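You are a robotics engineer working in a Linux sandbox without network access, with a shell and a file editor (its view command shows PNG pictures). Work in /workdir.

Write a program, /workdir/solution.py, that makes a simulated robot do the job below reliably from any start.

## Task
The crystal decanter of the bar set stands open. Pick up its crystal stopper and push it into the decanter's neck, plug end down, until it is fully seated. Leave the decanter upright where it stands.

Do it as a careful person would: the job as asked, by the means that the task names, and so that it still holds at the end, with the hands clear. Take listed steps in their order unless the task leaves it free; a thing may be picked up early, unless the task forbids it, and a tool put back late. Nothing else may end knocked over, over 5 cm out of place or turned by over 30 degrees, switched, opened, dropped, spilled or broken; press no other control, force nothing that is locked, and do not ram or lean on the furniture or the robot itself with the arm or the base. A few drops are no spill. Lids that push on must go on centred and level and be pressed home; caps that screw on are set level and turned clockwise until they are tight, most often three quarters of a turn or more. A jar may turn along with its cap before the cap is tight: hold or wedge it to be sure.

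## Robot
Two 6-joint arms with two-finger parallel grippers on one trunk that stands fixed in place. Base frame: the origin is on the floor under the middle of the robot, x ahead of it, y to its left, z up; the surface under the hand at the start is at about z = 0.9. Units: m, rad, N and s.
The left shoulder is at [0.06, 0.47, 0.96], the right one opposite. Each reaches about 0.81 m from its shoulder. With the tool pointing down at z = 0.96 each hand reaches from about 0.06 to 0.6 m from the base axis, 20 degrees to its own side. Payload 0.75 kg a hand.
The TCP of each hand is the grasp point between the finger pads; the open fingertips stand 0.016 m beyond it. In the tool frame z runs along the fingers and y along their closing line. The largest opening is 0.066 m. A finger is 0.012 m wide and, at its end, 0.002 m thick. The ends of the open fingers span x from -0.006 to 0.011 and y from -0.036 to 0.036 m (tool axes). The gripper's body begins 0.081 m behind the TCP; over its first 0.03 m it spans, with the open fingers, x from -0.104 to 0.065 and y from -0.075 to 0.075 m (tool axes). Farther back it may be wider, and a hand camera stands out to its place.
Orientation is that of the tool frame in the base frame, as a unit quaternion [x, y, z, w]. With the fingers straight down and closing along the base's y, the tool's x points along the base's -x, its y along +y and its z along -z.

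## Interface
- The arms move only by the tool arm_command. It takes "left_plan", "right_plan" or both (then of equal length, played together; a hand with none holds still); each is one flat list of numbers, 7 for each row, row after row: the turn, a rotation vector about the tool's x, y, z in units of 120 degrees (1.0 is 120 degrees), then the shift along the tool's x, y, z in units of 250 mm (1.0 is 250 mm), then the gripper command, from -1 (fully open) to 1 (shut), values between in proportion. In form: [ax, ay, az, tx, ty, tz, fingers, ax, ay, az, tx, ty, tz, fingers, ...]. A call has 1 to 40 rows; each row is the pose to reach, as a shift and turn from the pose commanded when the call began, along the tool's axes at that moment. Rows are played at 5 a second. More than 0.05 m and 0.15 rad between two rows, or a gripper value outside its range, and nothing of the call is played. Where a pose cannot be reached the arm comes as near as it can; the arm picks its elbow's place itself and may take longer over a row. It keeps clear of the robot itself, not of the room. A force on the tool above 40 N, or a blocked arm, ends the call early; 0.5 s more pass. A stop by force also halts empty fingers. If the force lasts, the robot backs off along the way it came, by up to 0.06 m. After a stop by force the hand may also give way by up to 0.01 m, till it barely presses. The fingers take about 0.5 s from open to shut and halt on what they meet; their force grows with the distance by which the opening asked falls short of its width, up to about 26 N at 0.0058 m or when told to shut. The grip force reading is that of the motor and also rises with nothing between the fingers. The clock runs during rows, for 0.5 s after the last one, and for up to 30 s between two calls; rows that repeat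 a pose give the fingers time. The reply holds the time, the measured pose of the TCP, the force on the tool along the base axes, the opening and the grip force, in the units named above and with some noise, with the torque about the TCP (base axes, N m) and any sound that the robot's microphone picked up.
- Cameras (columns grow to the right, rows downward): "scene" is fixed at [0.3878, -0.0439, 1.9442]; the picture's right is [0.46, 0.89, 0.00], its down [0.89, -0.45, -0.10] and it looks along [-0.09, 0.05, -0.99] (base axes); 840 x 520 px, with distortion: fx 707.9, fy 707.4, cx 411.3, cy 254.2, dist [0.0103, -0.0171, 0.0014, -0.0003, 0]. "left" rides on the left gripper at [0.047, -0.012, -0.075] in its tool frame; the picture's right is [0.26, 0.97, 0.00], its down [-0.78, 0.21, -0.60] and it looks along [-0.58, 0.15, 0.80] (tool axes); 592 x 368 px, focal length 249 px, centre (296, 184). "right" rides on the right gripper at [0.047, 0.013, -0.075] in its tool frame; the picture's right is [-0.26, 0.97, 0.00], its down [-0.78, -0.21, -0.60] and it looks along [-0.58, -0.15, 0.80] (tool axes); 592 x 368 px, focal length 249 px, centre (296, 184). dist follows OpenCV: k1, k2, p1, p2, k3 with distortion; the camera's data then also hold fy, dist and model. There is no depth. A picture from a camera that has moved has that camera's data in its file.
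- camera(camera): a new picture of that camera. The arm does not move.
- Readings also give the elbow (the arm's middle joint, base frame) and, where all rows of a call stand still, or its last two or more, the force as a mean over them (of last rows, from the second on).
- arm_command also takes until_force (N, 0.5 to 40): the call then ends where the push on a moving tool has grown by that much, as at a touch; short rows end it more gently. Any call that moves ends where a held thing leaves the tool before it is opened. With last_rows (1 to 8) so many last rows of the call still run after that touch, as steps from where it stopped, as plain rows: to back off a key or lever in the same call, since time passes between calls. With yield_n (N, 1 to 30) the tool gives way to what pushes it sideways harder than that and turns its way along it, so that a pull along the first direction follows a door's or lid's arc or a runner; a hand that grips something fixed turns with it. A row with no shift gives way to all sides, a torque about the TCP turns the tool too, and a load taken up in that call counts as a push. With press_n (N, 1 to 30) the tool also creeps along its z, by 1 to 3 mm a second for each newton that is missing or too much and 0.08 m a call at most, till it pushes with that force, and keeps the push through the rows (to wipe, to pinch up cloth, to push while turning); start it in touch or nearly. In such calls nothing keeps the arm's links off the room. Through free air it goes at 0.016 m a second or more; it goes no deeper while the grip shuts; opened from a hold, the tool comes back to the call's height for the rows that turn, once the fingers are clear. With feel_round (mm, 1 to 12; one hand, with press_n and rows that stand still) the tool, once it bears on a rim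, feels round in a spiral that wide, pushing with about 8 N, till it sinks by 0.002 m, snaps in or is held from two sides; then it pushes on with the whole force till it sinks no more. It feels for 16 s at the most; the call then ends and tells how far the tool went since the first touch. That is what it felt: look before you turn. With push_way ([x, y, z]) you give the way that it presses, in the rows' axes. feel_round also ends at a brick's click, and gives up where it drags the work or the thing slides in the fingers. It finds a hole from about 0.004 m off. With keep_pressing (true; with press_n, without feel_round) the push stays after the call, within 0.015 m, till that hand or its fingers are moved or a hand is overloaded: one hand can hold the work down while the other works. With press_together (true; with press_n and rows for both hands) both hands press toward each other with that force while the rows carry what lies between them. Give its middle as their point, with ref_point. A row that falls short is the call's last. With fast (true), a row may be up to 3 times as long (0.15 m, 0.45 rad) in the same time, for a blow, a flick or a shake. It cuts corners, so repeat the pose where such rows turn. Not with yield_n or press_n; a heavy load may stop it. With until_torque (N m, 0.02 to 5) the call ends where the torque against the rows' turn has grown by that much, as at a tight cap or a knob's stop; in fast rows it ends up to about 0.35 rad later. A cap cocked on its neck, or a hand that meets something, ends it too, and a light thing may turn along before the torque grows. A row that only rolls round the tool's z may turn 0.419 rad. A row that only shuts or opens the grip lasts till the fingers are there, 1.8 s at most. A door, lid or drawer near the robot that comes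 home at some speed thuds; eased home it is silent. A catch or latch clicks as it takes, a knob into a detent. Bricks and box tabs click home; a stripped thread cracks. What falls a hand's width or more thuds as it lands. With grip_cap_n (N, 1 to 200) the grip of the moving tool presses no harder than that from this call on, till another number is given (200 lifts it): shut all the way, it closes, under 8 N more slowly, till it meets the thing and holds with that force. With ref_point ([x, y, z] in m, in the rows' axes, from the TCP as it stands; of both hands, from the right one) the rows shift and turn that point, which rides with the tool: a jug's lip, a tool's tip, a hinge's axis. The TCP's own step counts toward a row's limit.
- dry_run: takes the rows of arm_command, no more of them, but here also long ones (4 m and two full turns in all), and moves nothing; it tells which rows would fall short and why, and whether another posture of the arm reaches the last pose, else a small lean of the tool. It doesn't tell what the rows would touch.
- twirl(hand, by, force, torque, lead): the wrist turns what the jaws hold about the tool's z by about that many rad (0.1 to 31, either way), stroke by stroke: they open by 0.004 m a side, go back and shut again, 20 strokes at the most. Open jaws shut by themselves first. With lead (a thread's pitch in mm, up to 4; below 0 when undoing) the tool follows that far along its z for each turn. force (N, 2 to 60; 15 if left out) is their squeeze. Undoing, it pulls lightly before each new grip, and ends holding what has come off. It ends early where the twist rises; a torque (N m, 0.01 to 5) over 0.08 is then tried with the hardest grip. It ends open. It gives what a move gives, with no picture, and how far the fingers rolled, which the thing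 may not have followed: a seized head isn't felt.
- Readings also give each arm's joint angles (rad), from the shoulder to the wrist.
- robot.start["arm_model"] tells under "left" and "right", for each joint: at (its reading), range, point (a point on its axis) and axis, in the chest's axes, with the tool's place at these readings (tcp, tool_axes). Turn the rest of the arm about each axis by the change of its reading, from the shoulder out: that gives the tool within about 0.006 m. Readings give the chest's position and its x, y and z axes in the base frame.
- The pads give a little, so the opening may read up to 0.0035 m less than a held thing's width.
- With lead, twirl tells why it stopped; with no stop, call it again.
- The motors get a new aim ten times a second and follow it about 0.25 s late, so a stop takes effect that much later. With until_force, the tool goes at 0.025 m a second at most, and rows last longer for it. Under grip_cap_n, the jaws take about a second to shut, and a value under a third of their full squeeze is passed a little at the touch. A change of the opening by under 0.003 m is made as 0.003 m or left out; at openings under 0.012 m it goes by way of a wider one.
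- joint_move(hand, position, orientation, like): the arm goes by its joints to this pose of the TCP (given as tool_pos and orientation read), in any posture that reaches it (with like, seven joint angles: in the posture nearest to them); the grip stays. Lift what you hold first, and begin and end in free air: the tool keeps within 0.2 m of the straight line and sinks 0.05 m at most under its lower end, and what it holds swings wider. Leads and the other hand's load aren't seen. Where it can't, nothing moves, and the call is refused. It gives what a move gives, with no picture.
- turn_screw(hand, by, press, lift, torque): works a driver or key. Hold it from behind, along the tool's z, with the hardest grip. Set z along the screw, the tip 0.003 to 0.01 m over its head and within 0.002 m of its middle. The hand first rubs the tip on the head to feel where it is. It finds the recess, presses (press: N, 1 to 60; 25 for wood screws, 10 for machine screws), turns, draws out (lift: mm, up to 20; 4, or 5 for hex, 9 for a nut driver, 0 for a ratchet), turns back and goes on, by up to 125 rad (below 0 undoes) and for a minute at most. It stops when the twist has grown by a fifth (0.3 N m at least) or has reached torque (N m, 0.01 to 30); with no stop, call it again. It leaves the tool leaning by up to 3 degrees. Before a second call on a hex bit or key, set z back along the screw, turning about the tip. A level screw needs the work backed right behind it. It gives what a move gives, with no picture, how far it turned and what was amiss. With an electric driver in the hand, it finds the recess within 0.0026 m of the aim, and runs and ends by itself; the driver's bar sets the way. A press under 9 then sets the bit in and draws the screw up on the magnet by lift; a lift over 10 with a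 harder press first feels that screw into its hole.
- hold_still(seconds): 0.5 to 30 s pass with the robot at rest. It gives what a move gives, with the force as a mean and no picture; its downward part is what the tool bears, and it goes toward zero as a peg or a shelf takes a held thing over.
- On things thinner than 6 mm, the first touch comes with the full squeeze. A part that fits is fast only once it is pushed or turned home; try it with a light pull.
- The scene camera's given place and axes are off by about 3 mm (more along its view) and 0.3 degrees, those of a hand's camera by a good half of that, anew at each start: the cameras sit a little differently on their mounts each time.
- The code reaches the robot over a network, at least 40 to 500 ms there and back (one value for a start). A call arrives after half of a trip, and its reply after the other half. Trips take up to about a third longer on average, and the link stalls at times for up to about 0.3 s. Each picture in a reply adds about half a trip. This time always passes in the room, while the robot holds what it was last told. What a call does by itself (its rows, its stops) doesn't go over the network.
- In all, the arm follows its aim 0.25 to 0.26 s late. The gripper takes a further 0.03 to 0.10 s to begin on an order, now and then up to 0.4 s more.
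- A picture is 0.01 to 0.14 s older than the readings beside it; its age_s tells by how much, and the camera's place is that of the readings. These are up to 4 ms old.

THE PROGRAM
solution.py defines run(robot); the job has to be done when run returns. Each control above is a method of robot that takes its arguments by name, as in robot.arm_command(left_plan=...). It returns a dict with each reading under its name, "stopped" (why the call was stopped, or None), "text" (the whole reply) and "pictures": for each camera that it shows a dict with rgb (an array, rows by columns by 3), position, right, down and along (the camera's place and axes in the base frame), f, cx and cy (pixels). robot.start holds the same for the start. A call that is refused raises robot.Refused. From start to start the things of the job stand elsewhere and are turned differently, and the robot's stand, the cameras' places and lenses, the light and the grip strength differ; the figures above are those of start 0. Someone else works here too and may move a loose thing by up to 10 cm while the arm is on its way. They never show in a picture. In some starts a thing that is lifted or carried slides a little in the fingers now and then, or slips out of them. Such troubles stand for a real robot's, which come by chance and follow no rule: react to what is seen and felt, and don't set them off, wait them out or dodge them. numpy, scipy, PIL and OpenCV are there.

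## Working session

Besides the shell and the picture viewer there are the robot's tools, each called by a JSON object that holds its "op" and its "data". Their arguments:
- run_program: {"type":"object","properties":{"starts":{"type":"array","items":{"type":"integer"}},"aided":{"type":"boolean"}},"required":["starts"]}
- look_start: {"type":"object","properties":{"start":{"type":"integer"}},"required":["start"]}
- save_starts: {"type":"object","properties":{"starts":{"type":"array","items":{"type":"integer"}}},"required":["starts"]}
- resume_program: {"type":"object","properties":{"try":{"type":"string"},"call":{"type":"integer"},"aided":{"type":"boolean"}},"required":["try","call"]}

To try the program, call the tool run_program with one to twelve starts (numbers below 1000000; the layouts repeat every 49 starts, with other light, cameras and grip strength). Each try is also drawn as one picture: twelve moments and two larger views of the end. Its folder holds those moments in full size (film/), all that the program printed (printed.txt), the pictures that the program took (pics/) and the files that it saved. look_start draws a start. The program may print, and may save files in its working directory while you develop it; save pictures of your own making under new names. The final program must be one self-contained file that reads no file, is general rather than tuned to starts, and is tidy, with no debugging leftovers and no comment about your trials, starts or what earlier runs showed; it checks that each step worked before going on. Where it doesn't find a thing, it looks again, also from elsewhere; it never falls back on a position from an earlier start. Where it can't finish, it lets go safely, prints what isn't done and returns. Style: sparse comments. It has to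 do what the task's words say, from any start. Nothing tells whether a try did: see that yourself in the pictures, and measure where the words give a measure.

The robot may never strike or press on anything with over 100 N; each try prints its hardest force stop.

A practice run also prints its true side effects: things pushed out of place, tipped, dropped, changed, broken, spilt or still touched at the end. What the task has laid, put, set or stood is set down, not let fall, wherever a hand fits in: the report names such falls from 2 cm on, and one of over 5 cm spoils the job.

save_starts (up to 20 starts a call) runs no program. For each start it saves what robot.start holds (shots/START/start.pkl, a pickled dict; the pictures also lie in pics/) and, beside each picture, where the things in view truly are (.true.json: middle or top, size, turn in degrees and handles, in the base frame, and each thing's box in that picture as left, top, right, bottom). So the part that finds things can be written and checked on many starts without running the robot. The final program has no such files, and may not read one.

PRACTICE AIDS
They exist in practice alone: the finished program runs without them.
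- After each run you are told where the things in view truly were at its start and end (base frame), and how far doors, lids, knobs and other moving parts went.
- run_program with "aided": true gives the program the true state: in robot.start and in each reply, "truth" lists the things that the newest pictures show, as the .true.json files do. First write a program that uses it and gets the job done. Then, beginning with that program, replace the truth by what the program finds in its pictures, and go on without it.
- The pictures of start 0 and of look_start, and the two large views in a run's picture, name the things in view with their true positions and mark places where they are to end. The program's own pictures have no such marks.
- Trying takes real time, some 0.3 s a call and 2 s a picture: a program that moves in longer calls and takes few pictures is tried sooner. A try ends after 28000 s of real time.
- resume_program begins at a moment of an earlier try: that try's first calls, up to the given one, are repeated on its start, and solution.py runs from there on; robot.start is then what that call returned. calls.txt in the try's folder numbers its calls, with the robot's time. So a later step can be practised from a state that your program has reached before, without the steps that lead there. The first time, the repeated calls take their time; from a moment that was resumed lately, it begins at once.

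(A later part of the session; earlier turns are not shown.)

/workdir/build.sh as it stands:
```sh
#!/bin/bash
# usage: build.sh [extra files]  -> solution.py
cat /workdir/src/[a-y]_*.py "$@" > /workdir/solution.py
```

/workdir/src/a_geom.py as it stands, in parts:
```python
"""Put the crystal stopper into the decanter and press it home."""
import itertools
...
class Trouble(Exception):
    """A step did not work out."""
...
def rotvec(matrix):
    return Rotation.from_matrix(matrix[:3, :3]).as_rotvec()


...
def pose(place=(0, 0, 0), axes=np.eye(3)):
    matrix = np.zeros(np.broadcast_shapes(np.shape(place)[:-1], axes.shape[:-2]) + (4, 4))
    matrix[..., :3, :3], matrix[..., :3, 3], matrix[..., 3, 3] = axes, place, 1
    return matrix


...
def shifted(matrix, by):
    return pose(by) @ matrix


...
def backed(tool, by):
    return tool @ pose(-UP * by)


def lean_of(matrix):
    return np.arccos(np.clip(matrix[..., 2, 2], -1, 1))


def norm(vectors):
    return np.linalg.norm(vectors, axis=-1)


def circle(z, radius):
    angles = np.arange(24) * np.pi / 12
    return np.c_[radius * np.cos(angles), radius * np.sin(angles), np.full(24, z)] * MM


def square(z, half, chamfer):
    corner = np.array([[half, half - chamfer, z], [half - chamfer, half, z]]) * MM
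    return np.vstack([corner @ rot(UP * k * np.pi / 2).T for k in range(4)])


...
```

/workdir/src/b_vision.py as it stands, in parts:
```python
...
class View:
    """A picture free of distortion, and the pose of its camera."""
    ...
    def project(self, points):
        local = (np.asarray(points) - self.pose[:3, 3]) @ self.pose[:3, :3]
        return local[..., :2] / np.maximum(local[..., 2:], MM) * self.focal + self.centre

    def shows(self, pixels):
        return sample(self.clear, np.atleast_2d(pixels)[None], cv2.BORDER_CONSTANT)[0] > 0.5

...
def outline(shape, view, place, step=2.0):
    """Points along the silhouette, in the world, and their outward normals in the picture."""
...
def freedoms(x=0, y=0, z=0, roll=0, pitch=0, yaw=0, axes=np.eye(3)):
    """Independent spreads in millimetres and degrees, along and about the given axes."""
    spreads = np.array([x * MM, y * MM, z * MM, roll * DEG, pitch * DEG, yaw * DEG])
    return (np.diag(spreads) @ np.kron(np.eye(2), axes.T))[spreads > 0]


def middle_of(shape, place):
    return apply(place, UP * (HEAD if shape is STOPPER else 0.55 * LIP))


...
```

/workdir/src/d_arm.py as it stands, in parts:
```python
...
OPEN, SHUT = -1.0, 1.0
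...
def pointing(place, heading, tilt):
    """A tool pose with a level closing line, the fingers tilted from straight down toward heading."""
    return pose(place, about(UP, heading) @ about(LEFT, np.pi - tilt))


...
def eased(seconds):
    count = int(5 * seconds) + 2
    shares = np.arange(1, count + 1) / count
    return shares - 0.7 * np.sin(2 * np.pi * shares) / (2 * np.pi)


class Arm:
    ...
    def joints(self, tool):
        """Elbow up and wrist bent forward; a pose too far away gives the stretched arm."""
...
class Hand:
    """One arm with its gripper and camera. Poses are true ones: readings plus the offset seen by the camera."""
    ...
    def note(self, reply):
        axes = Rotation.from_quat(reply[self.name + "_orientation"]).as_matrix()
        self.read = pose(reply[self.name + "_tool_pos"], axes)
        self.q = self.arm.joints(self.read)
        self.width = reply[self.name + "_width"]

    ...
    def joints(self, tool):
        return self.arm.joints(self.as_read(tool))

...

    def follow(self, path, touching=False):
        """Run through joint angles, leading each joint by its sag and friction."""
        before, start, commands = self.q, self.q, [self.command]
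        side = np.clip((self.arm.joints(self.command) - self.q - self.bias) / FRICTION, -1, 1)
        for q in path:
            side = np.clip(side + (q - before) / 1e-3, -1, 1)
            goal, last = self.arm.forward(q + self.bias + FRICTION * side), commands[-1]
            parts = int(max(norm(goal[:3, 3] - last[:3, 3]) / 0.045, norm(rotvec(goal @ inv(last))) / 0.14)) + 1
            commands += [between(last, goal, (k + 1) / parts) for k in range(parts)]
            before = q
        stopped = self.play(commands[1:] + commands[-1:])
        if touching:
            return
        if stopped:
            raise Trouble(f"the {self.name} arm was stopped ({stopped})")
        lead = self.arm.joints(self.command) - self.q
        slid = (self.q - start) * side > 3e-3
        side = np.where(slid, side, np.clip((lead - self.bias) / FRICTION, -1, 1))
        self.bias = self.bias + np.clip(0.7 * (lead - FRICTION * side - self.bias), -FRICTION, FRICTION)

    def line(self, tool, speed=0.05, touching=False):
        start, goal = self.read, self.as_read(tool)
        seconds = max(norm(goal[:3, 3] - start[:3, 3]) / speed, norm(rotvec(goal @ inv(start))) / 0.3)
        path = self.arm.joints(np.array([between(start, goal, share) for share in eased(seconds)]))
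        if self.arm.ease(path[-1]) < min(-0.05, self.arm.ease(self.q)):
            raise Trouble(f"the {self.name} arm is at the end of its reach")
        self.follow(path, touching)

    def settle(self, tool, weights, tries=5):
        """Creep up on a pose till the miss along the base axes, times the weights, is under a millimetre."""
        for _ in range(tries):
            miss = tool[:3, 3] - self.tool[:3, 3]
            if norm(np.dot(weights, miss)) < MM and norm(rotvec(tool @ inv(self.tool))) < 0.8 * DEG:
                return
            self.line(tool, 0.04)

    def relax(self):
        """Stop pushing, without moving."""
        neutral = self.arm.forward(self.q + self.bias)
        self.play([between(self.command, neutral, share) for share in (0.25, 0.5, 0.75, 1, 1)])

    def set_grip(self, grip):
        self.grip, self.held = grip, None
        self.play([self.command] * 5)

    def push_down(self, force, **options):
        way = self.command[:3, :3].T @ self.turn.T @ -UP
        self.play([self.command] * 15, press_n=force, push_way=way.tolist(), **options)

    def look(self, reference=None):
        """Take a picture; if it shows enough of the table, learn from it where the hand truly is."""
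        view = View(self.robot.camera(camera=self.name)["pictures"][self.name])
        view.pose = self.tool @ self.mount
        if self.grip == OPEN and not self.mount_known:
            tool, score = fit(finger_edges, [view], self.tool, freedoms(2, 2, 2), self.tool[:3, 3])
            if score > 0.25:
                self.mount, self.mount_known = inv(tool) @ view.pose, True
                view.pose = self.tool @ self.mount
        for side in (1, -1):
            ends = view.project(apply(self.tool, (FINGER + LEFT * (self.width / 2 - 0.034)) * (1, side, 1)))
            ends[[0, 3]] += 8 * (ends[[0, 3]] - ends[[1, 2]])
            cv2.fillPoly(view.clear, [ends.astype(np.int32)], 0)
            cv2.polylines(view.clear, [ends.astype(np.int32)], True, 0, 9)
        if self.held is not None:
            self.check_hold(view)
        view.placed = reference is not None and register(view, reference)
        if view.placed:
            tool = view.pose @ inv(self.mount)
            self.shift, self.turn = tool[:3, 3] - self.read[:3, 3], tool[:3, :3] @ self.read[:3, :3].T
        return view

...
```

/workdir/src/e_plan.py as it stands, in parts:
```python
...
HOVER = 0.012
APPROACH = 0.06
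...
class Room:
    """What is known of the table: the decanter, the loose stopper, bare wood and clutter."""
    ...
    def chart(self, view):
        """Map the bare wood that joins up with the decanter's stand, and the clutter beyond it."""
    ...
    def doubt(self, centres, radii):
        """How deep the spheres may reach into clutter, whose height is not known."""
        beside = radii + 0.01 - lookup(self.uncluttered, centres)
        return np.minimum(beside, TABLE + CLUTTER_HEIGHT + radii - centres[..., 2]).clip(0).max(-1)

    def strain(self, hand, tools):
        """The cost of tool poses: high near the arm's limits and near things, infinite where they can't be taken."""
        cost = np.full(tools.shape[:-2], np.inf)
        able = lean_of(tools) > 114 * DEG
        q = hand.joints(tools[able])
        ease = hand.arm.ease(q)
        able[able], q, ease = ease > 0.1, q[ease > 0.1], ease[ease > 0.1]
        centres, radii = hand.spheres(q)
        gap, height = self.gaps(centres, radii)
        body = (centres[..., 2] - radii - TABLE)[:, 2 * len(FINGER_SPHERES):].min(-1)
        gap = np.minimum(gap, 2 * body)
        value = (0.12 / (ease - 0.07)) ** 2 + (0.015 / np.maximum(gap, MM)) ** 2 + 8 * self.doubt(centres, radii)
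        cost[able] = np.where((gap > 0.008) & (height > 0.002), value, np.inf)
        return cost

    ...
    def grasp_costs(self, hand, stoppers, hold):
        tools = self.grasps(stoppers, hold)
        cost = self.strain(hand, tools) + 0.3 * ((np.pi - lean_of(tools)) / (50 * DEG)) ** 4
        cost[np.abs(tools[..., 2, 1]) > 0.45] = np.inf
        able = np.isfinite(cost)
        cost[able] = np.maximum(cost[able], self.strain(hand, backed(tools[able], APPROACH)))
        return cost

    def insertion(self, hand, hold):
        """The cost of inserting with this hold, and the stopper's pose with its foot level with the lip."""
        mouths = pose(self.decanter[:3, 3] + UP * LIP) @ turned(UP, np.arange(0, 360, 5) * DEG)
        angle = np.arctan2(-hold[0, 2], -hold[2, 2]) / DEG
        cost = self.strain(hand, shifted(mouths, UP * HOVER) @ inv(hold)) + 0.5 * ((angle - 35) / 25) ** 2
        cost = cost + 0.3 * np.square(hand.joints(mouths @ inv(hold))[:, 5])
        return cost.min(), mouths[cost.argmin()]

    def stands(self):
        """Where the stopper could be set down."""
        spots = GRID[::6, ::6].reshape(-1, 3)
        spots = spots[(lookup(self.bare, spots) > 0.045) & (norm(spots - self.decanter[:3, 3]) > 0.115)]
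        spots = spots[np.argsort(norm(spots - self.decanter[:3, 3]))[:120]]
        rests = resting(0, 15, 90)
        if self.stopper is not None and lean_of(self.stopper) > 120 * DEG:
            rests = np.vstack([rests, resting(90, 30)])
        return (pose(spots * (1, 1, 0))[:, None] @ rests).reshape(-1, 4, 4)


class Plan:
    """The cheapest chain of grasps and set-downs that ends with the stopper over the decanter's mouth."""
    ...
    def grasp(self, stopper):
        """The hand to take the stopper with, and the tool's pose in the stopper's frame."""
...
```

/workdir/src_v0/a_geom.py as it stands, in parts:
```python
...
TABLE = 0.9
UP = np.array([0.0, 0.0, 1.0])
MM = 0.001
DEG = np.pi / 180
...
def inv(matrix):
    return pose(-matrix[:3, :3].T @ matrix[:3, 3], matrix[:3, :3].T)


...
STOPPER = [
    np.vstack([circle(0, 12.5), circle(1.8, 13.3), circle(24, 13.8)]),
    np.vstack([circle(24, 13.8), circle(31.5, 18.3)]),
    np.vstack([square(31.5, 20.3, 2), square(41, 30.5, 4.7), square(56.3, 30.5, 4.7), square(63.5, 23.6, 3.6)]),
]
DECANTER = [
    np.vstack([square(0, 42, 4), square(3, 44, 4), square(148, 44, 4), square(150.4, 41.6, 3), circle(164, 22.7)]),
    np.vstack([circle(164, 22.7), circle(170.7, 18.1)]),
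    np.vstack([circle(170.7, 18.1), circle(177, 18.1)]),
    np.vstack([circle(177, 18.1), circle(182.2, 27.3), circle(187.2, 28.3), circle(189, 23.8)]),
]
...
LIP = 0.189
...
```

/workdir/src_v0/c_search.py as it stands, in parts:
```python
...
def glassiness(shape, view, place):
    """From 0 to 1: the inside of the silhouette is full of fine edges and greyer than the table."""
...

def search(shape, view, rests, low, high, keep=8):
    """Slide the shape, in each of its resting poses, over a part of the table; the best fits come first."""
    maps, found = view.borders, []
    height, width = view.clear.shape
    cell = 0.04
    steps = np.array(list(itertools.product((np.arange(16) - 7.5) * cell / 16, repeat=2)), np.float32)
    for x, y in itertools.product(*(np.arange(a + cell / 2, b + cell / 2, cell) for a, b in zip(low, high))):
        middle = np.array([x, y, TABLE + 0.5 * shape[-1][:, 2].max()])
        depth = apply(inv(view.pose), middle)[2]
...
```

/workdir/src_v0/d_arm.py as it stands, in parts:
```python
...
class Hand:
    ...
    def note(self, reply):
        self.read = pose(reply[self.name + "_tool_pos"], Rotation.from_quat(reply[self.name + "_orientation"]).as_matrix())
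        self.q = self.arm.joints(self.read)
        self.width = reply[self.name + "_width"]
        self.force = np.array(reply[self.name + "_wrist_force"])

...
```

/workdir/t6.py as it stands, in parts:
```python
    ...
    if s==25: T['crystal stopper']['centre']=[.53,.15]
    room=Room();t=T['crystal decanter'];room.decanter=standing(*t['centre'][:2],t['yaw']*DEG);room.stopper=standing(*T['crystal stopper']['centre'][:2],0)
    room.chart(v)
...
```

```bash
cd /workdir && python3 - <<'E'
e=open('src/e_plan.py').read()
e=e.replace('''        value = (0.12 / (ease - 0.07)) ** 2 + (0.015 / np.maximum(gap, MM)) ** 2 + 8 * self.doubt(centres, radii)
''','''        value = (0.12 / (ease - 0.07)) ** 2 + (0.015 / np.maximum(gap, MM)) ** 2 + 8 * self.doubt(centres, radii)
        value += 0.1 * (q[:, 3] + q[:, 5]) ** 2
''')
e=e.replace('''        cost = self.strain(hand, tools) + 0.3 * ((np.pi - lean_of(tools)) / (50 * DEG)) ** 4
''','''        cost = self.strain(hand, tools) + 0.4 * ((lean_of(tools) / DEG - 150) / 30) ** 2
''')
e=e.replace('''        cost = cost + 0.3 * np.square(hand.joints(mouths @ inv(hold))[:, 5])
''','')
e=e.replace('''    def stands(self):''','''    def lookouts(self, hand, target):
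        """Tool poses that show the target between and beyond the fingertips, the best first."""
        way = target - hand.arm.shoulder
        swing, tilt, distance = np.array(list(itertools.product((0, -25, 25), (15, 30, 45), (0.18, 0.24, 0.3)))).T
        tools = pointing(target, np.arctan2(way[1], way[0]) + swing * DEG, tilt * DEG)
        tools = tools @ pose(AHEAD * 0.035 - UP * distance[:, None])
        cost = self.strain(hand, tools) + distance + 0.005 * np.abs(tilt - 30)
        return [(cost[k], hand, tools[k]) for k in np.argsort(cost) if np.isfinite(cost[k])]

    def stands(self):''')
open('src/e_plan.py','w').write(e)
c=open('src/c_search.py').read()
c=c.replace("def search(shape, view, rests, low, high, keep=8):","def search(shape, view, rests, low=(0.16, -0.36), high=(0.72, 0.4), keep=8):")
open('src/c_search.py','w').write(c)
E
cat > src/f_job.py <<'E'


# ---------------------------------------------------------------- the job

SWEEP = [(0.42, 0.1), (0.42, -0.1), (0.5, 0.25), (0.35, -0.22), (0.55, 0.0), (0.3, 0.2)]


class Job:
    def __init__(self, robot):
        self.robot, self.room = robot, Room()
        self.hands = [Hand(robot, name) for name in ("left", "right")]
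        self.scene = self.plan = None

    def travel(self, hand, goal):
        for other in self.hands:
            if other is not hand:
                self.park(other)
        self.move(hand, goal)

    def move(self, hand, goal):
        route = self.room.route(hand, goal)
        path = []
        for start, step in zip(route, np.diff(route, axis=0)):
            if step.any():
                path += list(start + step * eased(np.abs(step / (0.35, 0.35, 0.45, 0.7, 0.7, 0.7)).max())[:, None])
        hand.follow(path)

    def park(self, hand):
        home = hand.arm.shoulder + (0.22, 0, 0.24)
        if norm(hand.tool[:3, 3] - home) > 0.1:
            self.move(hand, pointing(home, 0, 0))

    def overview(self):
        view = View(self.robot.camera(camera="scene")["pictures"]["scene"])
        self.scene = self.scene or view
        return view

    def inspect(self, target):
        """A hand's view of a point, from the first lookout at which the hand can place itself."""
        lookouts = sorted((item for hand in self.hands for item in self.room.lookouts(hand, target)), key=lambda item: item[0])
        for _, hand, tool in lookouts[:10:3]:
            self.travel(hand, tool)
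            view = hand.look(self.scene)
            if view.placed:
                return view
        return None

    def views(self):
        for hand in self.hands:
            self.park(hand)
        yield self.overview()
        for spot in SWEEP:
            view = self.inspect(np.array([*spot, TABLE + 0.05]))
            if view:
                yield view

    def locate(self, shape, rests):
        for view in self.views():
            for place, score in search(shape, view, rests)[:2]:
                closer = self.inspect(middle_of(shape, place)) if score > 0.15 else None
                if closer:
                    place, score = fit_shape(shape, [closer], place, freedoms(4, 4, yaw=4))
                    if score * glassiness(shape, closer, place) > 0.22:
                        return fit_shape(shape, [closer, view], place, freedoms(2, 2, yaw=2))[0]
        raise Trouble(f"the {'stopper' if shape is STOPPER else 'decanter'} can't be found")

    def pick(self, hand, grasp):
        room = self.room
        self.travel(hand, backed(room.stopper @ grasp, 0.15))
        across = np.diag([0.3, 1.2, 0.3]) @ (room.stopper @ grasp)[:3, :3].T
        for back, spread, reference in ((APPROACH, 5, self.scene), (0.03, 3, self.scene), (0, 1.5, None)):
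            view = hand.look(reference)
            freedom = freedoms(spread, spread, 0 if view.placed else spread, yaw=spread)
            place, score = fit_shape(STOPPER, [view], room.stopper, freedom)
            if score < 0.25:
                room.stopper = None
                hand.line(backed(hand.tool, APPROACH))
                raise Trouble("the stopper is not where it was")
            room.stopper = place
            hand.settle(backed(place @ grasp, back), across, tries=3 if back else 1)
        hand.set_grip(SHUT)
        if not HEAD_WIDTH - 0.005 < hand.width < HEAD_WIDTH + 0.003:
            self.release(hand)
            raise Trouble("the fingers did not close on the stopper's head")
        hand.held, room.stopper = inv(hand.tool) @ room.stopper, None
        hand.line(shifted(hand.tool, UP * 0.04))
        hand.look()

    def release(self, hand):
        hand.relax()
        hand.set_grip(OPEN)
        hand.line(backed(hand.tool, APPROACH), 0.04)

    def set_down(self, hand, stand):
        self.travel(hand, shifted(stand, UP * 0.06) @ inv(hand.held))
        hand.look(self.scene)
        hand.line(shifted(stand, UP * 0.012) @ inv(hand.held))
        for depth in (0.008, 0.02):
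            hand.line(shifted(stand, -UP * depth) @ inv(hand.held), 0.02, touching=True)
            if (hand.tool @ hand.held)[2, 3] - stand[2, 3] > 0.005 - depth:
                break
        self.release(hand)
        self.room.stopper = stand

    def insert(self, hand):
        room = self.room
        mouth = room.insertion(hand, hand.held)[1]
        outward = (mouth @ inv(hand.held))[:3, 2] * (1, 1, 0)
        outward /= norm(outward)
        decanter = room.decanter

        def aim(rise, short=0.0):
            return pose(decanter[:3, 3] + UP * (LIP + rise) - outward * short, mouth[:3, :3]) @ inv(hand.held)

        def foot():
            return (hand.tool @ hand.held)[2, 3] - decanter[2, 3] - LIP

        self.travel(hand, aim(0.03, 0.09))
        view = hand.look(self.scene)
        decanter, score = fit_shape(DECANTER, [view], decanter, freedoms(4, 4, 0 if view.placed else 3))
        if score < 0.18:
            room.decanter = None
            raise Trouble("the decanter is not where it was")
        hand.line(aim(0.02), 0.08)
        for rise in (HOVER, 0.006):
            view = hand.look()
            place, score = fit_shape(DECANTER, [view], decanter, freedoms(2, 2))
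            if score > 0.18:
                decanter = place
            hand.settle(aim(rise), np.diag([1, 1, 0.3]), tries=3)
        hand.snapped = False
        hand.line(aim(-0.012), 0.015, touching=True)
        if foot() > -0.006:
            hand.push_down(14, feel_round=8)
        if foot() < -0.006:
            hand.line(aim(-SEAT_DEPTH - 0.012), 0.02, touching=True)
            if foot() > -SEAT_DEPTH - 0.007:
                hand.push_down(16)
        if not hand.snapped:
            hand.relax()
            hand.line(shifted(hand.tool, UP * (0.03 - foot())), 0.03)
            raise Trouble("the plug did not go home")
        self.release(hand)

    def step(self):
        """Do what is due next; True once the stopper is seated."""
        room = self.room
        holder = next((hand for hand in self.hands if hand.held is not None), None)
        if room.decanter is None:
            room.decanter, self.plan = self.locate(DECANTER, UPRIGHT), None
        if holder is None and room.stopper is None:
            room.stopper, self.plan = self.locate(STOPPER, UPRIGHT), None
        if self.plan is None:
            room.chart(self.scene)
            self.plan = Plan(room, self.hands)
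        if holder is None:
            self.pick(*self.plan.grasp(room.stopper))
            return False
        stand = self.plan.stand(holder)
        if stand is not None:
            self.set_down(holder, stand)
            return False
        self.insert(holder)
        return True


def run(robot):
    job = Job(robot)
    for _ in range(10):
        try:
            if job.step():
                break
        except Trouble as trouble:
            print(trouble)
            if "slipped" in str(trouble):
                for hand in job.hands:
                    hand.set_grip(OPEN)
                    job.park(hand)
                job.overview()
                return
    for hand in job.hands:
        job.park(hand)
E
cat > dbg.py <<'E'


np.set_printoptions(precision=1,suppress=True,linewidth=200)
import sys,time
def show(P): return np.r_[P[:3,3]*1000,rotvec(P)/DEG]
_G=dict(n=0,ims=[],last='')
def _wrap(cls,name):
    f=getattr(cls,name)
    def g(self,*a,**k):
        print('==',name,*[x.name if isinstance(x,Hand) else (show(x) if getattr(x,'shape',0)==(4,4) else '') for x in a])
        return f(self,*a,**k)
    setattr(cls,name,g)
for _n in ('pick','set_down','insert','locate','release'):
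    if hasattr(Job,_n): _wrap(Job,_n)
_fs=fit_shape
def fit_shape(shape,views,place,freedom):
    P,sc=_fs(shape,views,place,freedom)
    who=sys._getframe(1).f_code.co_name
    if who not in ('<listcomp>','search','check_hold','<genexpr>'):
        print('  fit',who,'S' if shape is STOPPER else 'D',len(views),'%.2f'%sc,'gl %.2f'%glassiness(shape,views[0],P),show(P)[:3],'d',np.r_[(P-place)[:3,3]*1000,rotvec(P@inv(place))/DEG])
        _draw(views[0],shape,P,'%s %.2f'%(who,sc))
    return P,sc
def _draw(v,shape,P,t):
    im=v.rgb.copy();uv=v.project(outline(shape,v,P,4)[0])
    for p,ok in zip(uv,v.shows(uv)): cv2.circle(im,(int(np.clip(p[0],-9,999)+.5),int(np.clip(p[1],-9,999)+.5)),1,(0,255,0) if ok else (255,0,255),-1)
    im=cv2.resize(im,(444,276),interpolation=cv2.INTER_AREA);cv2.putText(im,'%d %s'%(len(_G['ims']),t),(3,270),0,.5,(255,255,0),1,cv2.LINE_AA);_G['ims'].append(im)
_se=search
def search(shape,view,rests,*a,**k):
    t=time.time();F=_se(shape,view,rests,*a,**k);print('  search %.1fs'%(time.time()-t),[('%.2f'%s,(P[:2,3]*1000).round().tolist(),int(lean_of(P)/DEG)) for P,s in F[:4]]);return F
_lk=Hand.look
def _look(self,reference=None):
    h0=self.held;v=_lk(self,reference)
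    print('  look',self.name,'placed' if v.placed else ('-' if reference is None else 'NOT PLACED'),self.shift*1000,rotvec(self.turn)/DEG,*(['held d',show(inv(h0)@self.held),'at',show(self.tool@self.held)[:3]] if h0 is not None else []))
    if h0 is not None: _draw(v,STOPPER,self.tool@self.held,'held')
    return v
Hand.look=_look
_st=Hand.settle
def _settle(self,tool,*a,**k):
    c=_G['n'];_st(self,tool,*a,**k);print('  settle',_G['n']-c,show(inv(tool)@self.tool))
Hand.settle=_settle
class _Spy:
    def __init__(s,r): s._r=r
    def __getattr__(s,k): return getattr(s._r,k)
    def _truth(s,r):
        T={t['name']:t for t in r.get('truth',[])}
        o=' '.join('%s %s y%s t%s'%(k[8:11],T[k]['centre'],T[k].get('yaw'),T[k].get('tilt')) for k in ('crystal stopper','crystal decanter') if k in T)
        if o and o!=_G['last']: print('    TRUE',o);_G['last']=o
    def camera(s,**k):
        r=s._r.camera(**k);_G['n']+=1;s._truth(r);return r
    def arm_command(s,**k):
        r=s._r.arm_command(**k);_G['n']+=1
        n='left' if 'left_plan' in k else 'right'
        extra=[l for l in r['text'].split('\n') if not l.startswith(('left','right','clock','chest','stops so'))]
        who=[sys._getframe(i).f_code.co_name for i in range(1,6)]
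        if extra or 'press_n' in k or ('insert' in who or 'seat' in who or 'set_down' in who) and sys._getframe(2).f_locals.get('touching'): print('    call',_G['n'],'t',r['clock'],r[n+'_tool_pos'],r[n+'_wrist_force'],r[n+'_width'],' | '.join(extra)[:300])
        return r
_run=run
def run(robot):
    s=_Spy(robot);s._truth(robot.start)
    try: _run(s)
    finally:
        ims=_G['ims']
        if ims:
            ims=ims+[ims[0]*0]*(-len(ims)%4)
            cv2.imwrite('fits.jpg',np.vstack([np.hstack(ims[i:i+4]) for i in range(0,len(ims),4)])[...,::-1])
E
./build.sh dbg.py
```

```text
(no output)
```

{"op": "run_program", "data": {"starts": [0,1], "aided": true}}

```text
start 0: the program ran to its end; ended at 48 s after 23 calls; force stops 0; side effects: none; picture: runs/014_start0/film.png
truly, at the start (base frame, m): crystal decanter middle [0.434, -0.122, 0.994], turned 69.0 degrees; felt buffing block middle [0.575, 0.415, 0.916], turned -15.0 degrees; crystal stopper middle [0.38, 0.1, 0.932], turned -90.0 degrees; sticky notes middle [0.535, 0.305, 0.905], turned -108.0 degrees; cut glass tumbler middle [0.628, -0.324, 0.958], turned -69.0 degrees; granite tooling slab middle [0.605, 0.625, 0.92], turned -90.0 degrees; leather coaster middle [0.63, -0.117, 0.911], turned -90.0 degrees
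truly, at the end (base frame, m): crystal decanter middle [0.434, -0.122, 0.994], turned 69.0 degrees; felt buffing block middle [0.575, 0.415, 0.916], turned -15.0 degrees; sticky notes middle [0.535, 0.305, 0.905], turned -108.0 degrees
truly, parts that move: tablet lid turns from 0 (shut) to 126 (open) degrees: 126.5 at the start, 126.5 to 126.5 on the way, 126.5 at the end
    TRUE sto [0.38, 0.1, 0.932] y-90.0 t0 dec [0.434, -0.122, 0.994] y69.0 t0
== locate  
    TRUE dec [0.434, -0.122, 0.994] y69.0 t0
  search 3.1s [('0.37', [431.0, -118.0], 0), ('0.36', [432.0, -119.0], 0), ('0.24', [706.0, 208.0], 0), ('0.23', [641.0, 46.0], 0)]
    TRUE sto [0.38, 0.1, 0.932] y-90.0 t0 dec [0.434, -0.122, 0.994] y69.0 t0
  look right placed [-0.8 -1.5 -2.6] [-1.1  1.9 -0.9]
  fit locate D 1 0.33 gl 1.00 [ 430.8 -117.7  900. ] d [-0.5  0.7  0.   0.   0.   1.5]
  fit locate D 2 0.34 gl 1.00 [ 430.8 -117.9  900. ] d [-0.  -0.2  0.   0.   0.  -0.5]
== locate  
    TRUE dec [0.434, -0.122, 0.994] y69.0 t0
  search 2.3s [('0.46', [376.0, 104.0], 0), ('0.22', [457.0, -114.0], 0), ('0.22', [668.0, 52.0], 0), ('0.21', [749.0, 266.0], 0)]
    TRUE sto [0.38, 0.1, 0.932] y-90.0 t0 dec [0.434, -0.122, 0.994] y69.0 t0
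  look left placed [-2.2  7.4 -2.8] [-0.3  2.7  2.1]
  fit locate S 1 0.43 gl 1.00 [376.3 103.9 900. ] d [ 0.1 -0.1  0.   0.   0.  -0. ]
  fit locate S 2 0.44 gl 1.00 [376.3 104.  900. ] d [-0.   0.1  0.   0.   0.  -0. ]
== pick left [  0.    0.   48.7 113.4 113.4 -25.1]
  look left placed [-3.1  6.7  0.2] [-0.2  2.5  1.6]
  fit pick S 1 0.45 gl 1.00 [376.2 103.9 900. ] d [-0.1 -0.1  0.   0.   0.   0.4]
  settle 1 [-2.1 -0.   0.7  0.  -0.1  0.4]
  look left placed [-3.   7.4 -0.1] [-0.4  2.4  1.9]
  fit pick S 1 0.45 gl 1.00 [376. 104. 900.] d [-0.2  0.1  0.   0.   0.  -0.1]
  settle 1 [-0.8  0.2  0.2 -0.1 -0.4  0. ]
  look left - [-3.   7.4 -0.1] [-0.4  2.4  1.9]
  fit pick S 1 0.46 gl 1.00 [375.9 103.8 900. ] d [-0.1 -0.2 -0.   0.   0.  -0.4]
  settle 1 [-0.4 -1.3 -0.9 -0.  -0.   0.1]
    TRUE sto [0.378, 0.091, 0.932] y-88.0 t2 dec [0.434, -0.122, 0.994] y69.0 t0
  look left - [-3.   7.4 -0.1] [-0.4  2.4  1.9] held d [0. 0. 0. 0. 0. 0.] at [373.7 106.5 932. ]
== set_down left [340.  90. 900.   0.   0.  45.]
    call 19 t 39.1 [0.3761, 0.0978, 0.9832] [-3.4, 3.4, -2.1] 0.0 stopped in row 1 (left hand): the held thing left the tool; the commanded pose is now the measured one
the stopper slipped out of the fingers
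    TRUE dec [0.434, -0.122, 0.994] y69.0 t0

start 1: the program ran to its end; ended at 244 s after 102 calls; force stops 0; side effects: decanter/cap is still touched; picture: runs/014_start1/film.png
truly, at the start (base frame, m): crystal decanter middle [0.37, -0.059, 0.994], turned 14.0 degrees; sticky notes middle [0.585, 0.355, 0.905], turned -108.0 degrees; felt buffing block middle [0.625, 0.465, 0.916], turned -15.0 degrees; crystal stopper middle [0.43, 0.15, 0.932], turned -90.0 degrees
truly, at the end (base frame, m): crystal decanter middle [0.37, -0.059, 0.994], turned 14.0 degrees; crystal stopper middle [0.269, 0.439, 1.221], turned 9.0 degrees
truly, parts that move: tablet lid turns from 0 (shut) to 126 (open) degrees: 126.5 at the start, 126.5 to 126.5 on the way, 126.5 at the end
.7 -58.  900. ] d [ 0.7  0.5  0.   0.   0.  -1.6]
  fit locate D 2 0.30 gl 1.00 [368.5 -58.3 900. ] d [-0.2 -0.2  0.   0.   0.   0.5]
== insert left
    TRUE sto [0.329, 0.013, 1.153] y-58.0 t3 dec [0.37, -0.059, 0.994] y14.0 t0
  look left NOT PLACED [-6.   1.7 -6.9] [ 3.2 -0.4 -1.4] held d [ 0.  -0.2 -0.2  0.  -0.1 -0.1] at [ 323.    21.1 1114.5]
  fit insert D 1 0.19 gl 1.00 [364.4 -63.7 903.4] d [-4.  -5.4  3.4  0.   0.   0. ]
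    TRUE sto [0.369, -0.074, 1.146] y-57.0 t3 dec [0.37, -0.059, 0.994] y14.0 t0
  look left - [-6.   1.7 -6.9] [ 3.2 -0.4 -1.4] held d [-0.   0.1 -0.   0.1  0.   0.2] at [ 363.7  -65.6 1108.2]
  fit insert D 1 0.10 gl 0.00 [363.7 -64.1 903.4] d [-0.8 -0.4  0.   0.   0.   0. ]
  settle 3 [ 0.2 -0.4  0.3 -0.2  0.  -0.2]
    TRUE sto [0.368, -0.072, 1.142] y-58.0 t3 dec [0.37, -0.059, 0.994] y14.0 t0
  look left - [-6.   1.7 -6.9] [ 3.2 -0.4 -1.4] held d [ 0.1 -0.1 -0.   0.1 -0.2 -0.3] at [ 364.2  -64.  1104. ]
  fit insert D 1 0.10 gl 1.00 [366.2 -63.5 903.4] d [1.8 0.2 0.  0.  0.  0. ]
  settle 1 [-1.   0.8 -0.9  0.4 -0.1 -0.4]
    call 83 t 203.6 [0.3686, -0.0655, 1.1391] [14.4, -23.0, 9.7] 0.0602 
    call 84 t 206.0 [0.3672, -0.0625, 1.1391] [7.8, -15.6, 12.4] 0.0602 
    call 85 t 209.6 [0.3668, -0.0599, 1.1388] [5.6, -9.5, 20.9] 0.0602 
the plug did not go home
== insert left
    TRUE sto [0.33, 0.007, 1.133] y-58.0 t2 dec [0.37, -0.059, 0.994] y14.0 t0
  look left NOT PLACED [-6.   1.7 -6.9] [ 3.2 -0.4 -1.4] held d [ 0.   0.3 -0.1  0.3  0.2  0.2] at [ 323.7   16.2 1094.1]
  fit insert D 1 0.23 gl 1.00 [366.8 -52.5 897.2] d [-1.7  5.8 -2.8  0.   0.   0. ]
    TRUE sto [0.373, -0.06, 1.127] y-58.0 t2 dec [0.37, -0.059, 0.994] y14.0 t0
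  look left - [-6.   1.7 -6.9] [ 3.2 -0.4 -1.4] held d [ 0.   0.1  0.1  0.  -0.1 -0.2] at [ 367.4  -50.6 1088.6]
  fit insert D 1 0.13 gl 1.00 [367.3 -53.  897.2] d [ 0.6 -0.5  0.   0.   0.   0. ]
  settle 3 [ 1.6  0.1  1.6 -0.3  0.2  0.3]
    TRUE sto [0.371, -0.061, 1.134] y-58.0 t3 dec [0.37, -0.059, 0.994] y14.0 t0
  look left - [-6.   1.7 -6.9] [ 3.2 -0.4 -1.4] held d [-0.  -0.   0.1 -0.2  0.1  0.2] at [ 367.1  -52.1 1096.1]
  fit insert D 1 0.09 gl 1.00 [363.6 -52.5 897.2] d [-3.2 -0.   0.   0.   0.   0. ]
  settle 1 [ 0.3  0.5 -0.8 -0.2  0.1  0.1]
    call 97 t 226.8 [0.3725, -0.0518, 1.1332] [11.6, -20.3, 8.5] 0.0602 
    call 98 t 229.2 [0.3715, -0.0508, 1.1189] [11.2, -15.7, 9.0] 0.0602 
    call 99 t 232.8 [0.3701, -0.0465, 1.1114] [11.8, -15.6, 19.7] 0.0602 
the plug did not go home
```

```bash
cd /workdir && head -60 runs/014_start1/printed.txt | cut -c1-200; ls runs/014_start0 runs/014_start0/pics | head -50
```

```text
    TRUE sto [0.43, 0.15, 0.932] y-90.0 t0 dec [0.37, -0.059, 0.994] y14.0 t0
== locate  
  search 3.6s [('0.33', [368.0, -58.0], 0), ('0.24', [708.0, 99.0], 0), ('0.23', [365.0, -39.0], 0), ('0.22', [361.0, -42.0], 0)]
  look right placed [ 0.7 -7.   0.7] [ 0.1  3.3 -2.3]
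  fit locate D 1 0.25 gl 1.00 [369.3 -58.2 900. ] d [ 1.4  0.2  0.   0.   0.  -0.6]
  fit locate D 2 0.29 gl 1.00 [368.6 -58.5 900. ] d [-0.7 -0.3  0.   0.   0.  -0.4]
== locate  
  search 2.5s [('0.42', [428.0, 152.0], 0), ('0.30', [427.0, 157.0], 0), ('0.22', [310.0, 79.0], 0), ('0.22', [319.0, 129.0], 0)]
  look left placed [-0.6 -0.5  1.2] [ 2.2 -2.9 -1.1]
  fit locate S 1 0.37 gl 1.00 [428.4 151.5 900. ] d [ 0.4 -0.3  0.   0.   0.  -0.3]
  fit locate S 2 0.39 gl 1.00 [428.2 151.6 900. ] d [-0.2  0.1  0.   0.   0.   0.1]
== pick left [  0.    0.   48.7  97.5  97.5 -45.5]
  look left NOT PLACED [-0.6 -0.5  1.2] [ 2.2 -2.9 -1.1]
  fit pick S 1 0.16 gl 1.00 [438.1 152.7 904.6] d [ 9.9  1.2  4.6  0.   0.  -0.8]
the stopper is not where it was
== locate  
  search 2.5s [('0.42', [427.0, 152.0], 0), ('0.31', [427.0, 157.0], 0), ('0.20', [339.0, -26.0], 0), ('0.20', [319.0, 129.0], 0)]
  look left placed [-1.  -0.6  0.6] [ 2.3 -2.8 -1. ]
  fit locate S 1 0.37 gl 1.00 [428.5 151.2 900. ] d [ 1.  -0.7  0.   0.   0.  -0.3]
  fit locate S 2 0.39 gl 1.00 [428.3 151.3 900. ] d [-0.2  0.1  0.   0.   0.   0.1]
== pick left [  0.    0.   48.7  97.5  97.5 -45.5]
  look left placed [-7.2 10.4  2.6] [ 2.5  1.8 -2.1]
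  fit pick S 1 0.20 gl 1.00 [421.9 142.9 900. ] d [-6.4 -8.4  0.   0.   0.  -0.3]
the stopper is not where it was
== locate  
  search 2.9s [('0.41', [428.0, 152.0], 0), ('0.35', [428.0, 156.0], 0), ('0.23', [320.0, 128.0], 0), ('0.22', [339.0, -26.0], 0)]
  look left placed [-1.  -2.3  1.1] [ 2.3 -2.9 -1.1]
  fit locate S 1 0.38 gl 1.00 [428.5 151.3 900. ] d [ 1.  -0.6  0.   0.   0.   0.2]
  fit locate S 2 0.39 gl 1.00 [428.3 151.3 900. ] d [-0.1  0.1  0.   0.   0.   0. ]
== pick left [  0.    0.   48.7 100.8 100.8 -41.8]
  look left placed [-3.3 13.2 -3.1] [ 0.8  1.  -2.8]
  fit pick S 1 0.28 gl 1.00 [424.3 146.7 900. ] d [-4.1 -4.6  0.   0.   0.   2.6]
  settle 3 [-0.2 -0.3 -0.1 -0.1 -0.2 -0.4]
  look left NOT PLACED [-3.3 13.2 -3.1] [ 0.8  1.  -2.8]
  fit pick S 1 0.20 gl 1.00 [425.  140.9 899.5] d [ 0.7 -5.8 -0.5  0.   0.  -0.1]
the stopper is not where it was
== locate  
  search 2.8s [('0.42', [427.0, 152.0], 0), ('0.30', [427.0, 157.0], 0), ('0.23', [743.0, 171.0], 0), ('0.21', [319.0, 129.0], 0)]
  look left placed [-0.4 -0.8  1.1] [ 1.9 -2.9 -1.2]
  fit locate S 1 0.39 gl 1.00 [428.3 151.6 900. ] d [ 0.9 -0.3  0.   0.   0.  -0.2]
  fit locate S 2 0.40 gl 1.00 [428.2 151.7 900. ] d [-0.2  0.   0.   0.   0.   0.1]
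== pick left [  0.    0.   48.7  97.5  97.5 -45.5]
  look left placed [ -1.3  14.4 -11.1] [ 0.3  0.1 -4.3]
  fit pick S 1 0.30 gl 1.00 [426.7 153.7 900. ] d [-1.5  2.   0.   0.   0.  -1.6]
  settle 2 [1.  0.4 1.5 0.1 0.  0.3]
  look left placed [-10.2  10.6  -1.6] [ 1.5  0.3 -3.3]
  fit pick S 1 0.18 gl 1.00 [424.4 151.9 900. ] d [-2.3 -1.8  0.   0.   0.   4. ]
the stopper is not where it was
== locate  
  search 2.2s [('0.42', [427.0, 152.0], 0), ('0.31', [427.0, 156.0], 0), ('0.24', [741.0, 171.0], 0), ('0.22', [376.0, -19.0], 0)]
  look left placed [-0.9 -2.1  0.9] [ 2.4 -2.9 -0.9]
  fit locate S 1 0.40 gl 1.00 [428.2 151.  900. ] d [ 0.8 -0.8  0.   0.   0.   0.1]
  fit locate S 2 0.41 gl 1.00 [428.1 151.1 900. ] d [-0.1  0.1  0.   0.   0.   0. ]
== pick left [  0.    0.   48.7 100.8 100.8 -41.8]
  look left placed [-4.9 10.7  3.4] [ 2.3  1.7 -1.9]
  fit pick S 1 0.19 gl 1.00 [423.3 142.8 900. ] d [-4.8 -8.3  0.   0.   0.   3. ]
the stopper is not where it was
== locate  
  search 2.7s [('0.42', [427.0, 152.0], 0), ('0.36', [428.0, 156.0], 0), ('0.23', [741.0, 170.0], 0), ('0.21', [339.0, -26.0], 0)]
  look left placed [-0.7 -0.9  1.4] [ 2.  -2.9 -1.3]
runs/014_start0:
calls.txt
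film
film.png
fits.jpg
pics
printed.txt
solution.py

runs/014_start0/pics:
000_left.json
000_left.png
000_right.json
000_right.png
000_scene.json
000_scene.png
002_scene.json
002_scene.png
005_right.json
005_right.png
007_scene.json
007_scene.png
010_left.json
010_left.png
012_left.json
012_left.png
015_left.json
015_left.png
017_left.json
017_left.png
022_left.json
022_left.png
029_scene.json
029_scene.png
```

View /workdir/runs/014_start0/film.png

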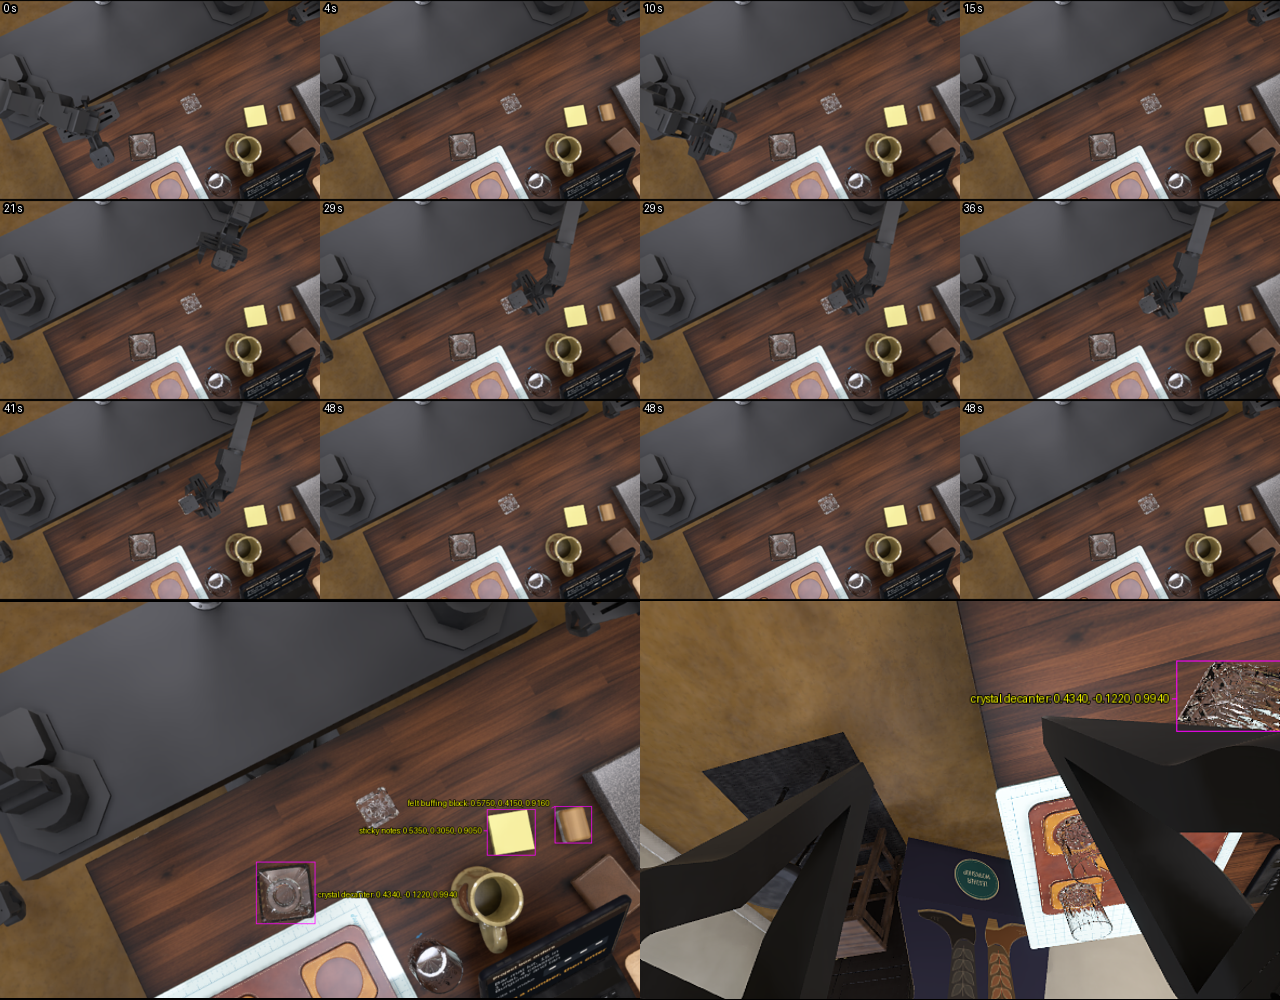

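View /workdir/runs/014_start0/fits.jpg

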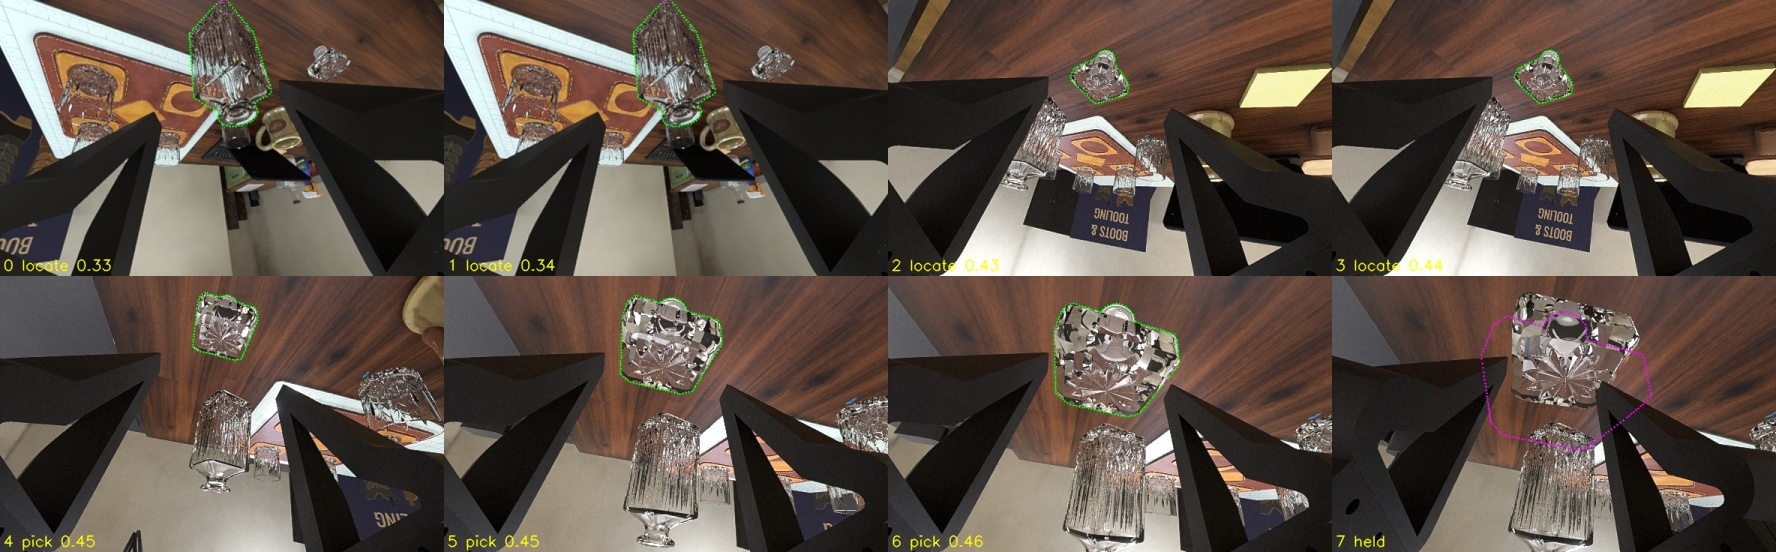

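```bash
cd /workdir && cat runs/014_start0/calls.txt | tail -12; python3 - <<'E'
import cv2
im=cv2.imread('runs/014_start1/fits.jpg');print(im.shape)
import numpy as np
cv2.imwrite('pics/a.jpg',np.vstack([im[276:276*4],im[-276*3:]]))
E
```

```text
12 29.5 s camera
13 31.9 s arm_command
14 32.0 s camera
15 33.9 s arm_command
16 35.7 s arm_command
17 37.7 s arm_command
18 37.8 s camera
19 39.1 s arm_command
20 41.1 s arm_command
21 46.0 s arm_command
22 47.6 s arm_command
23 47.7 s camera
(3036, 1776, 3)
```

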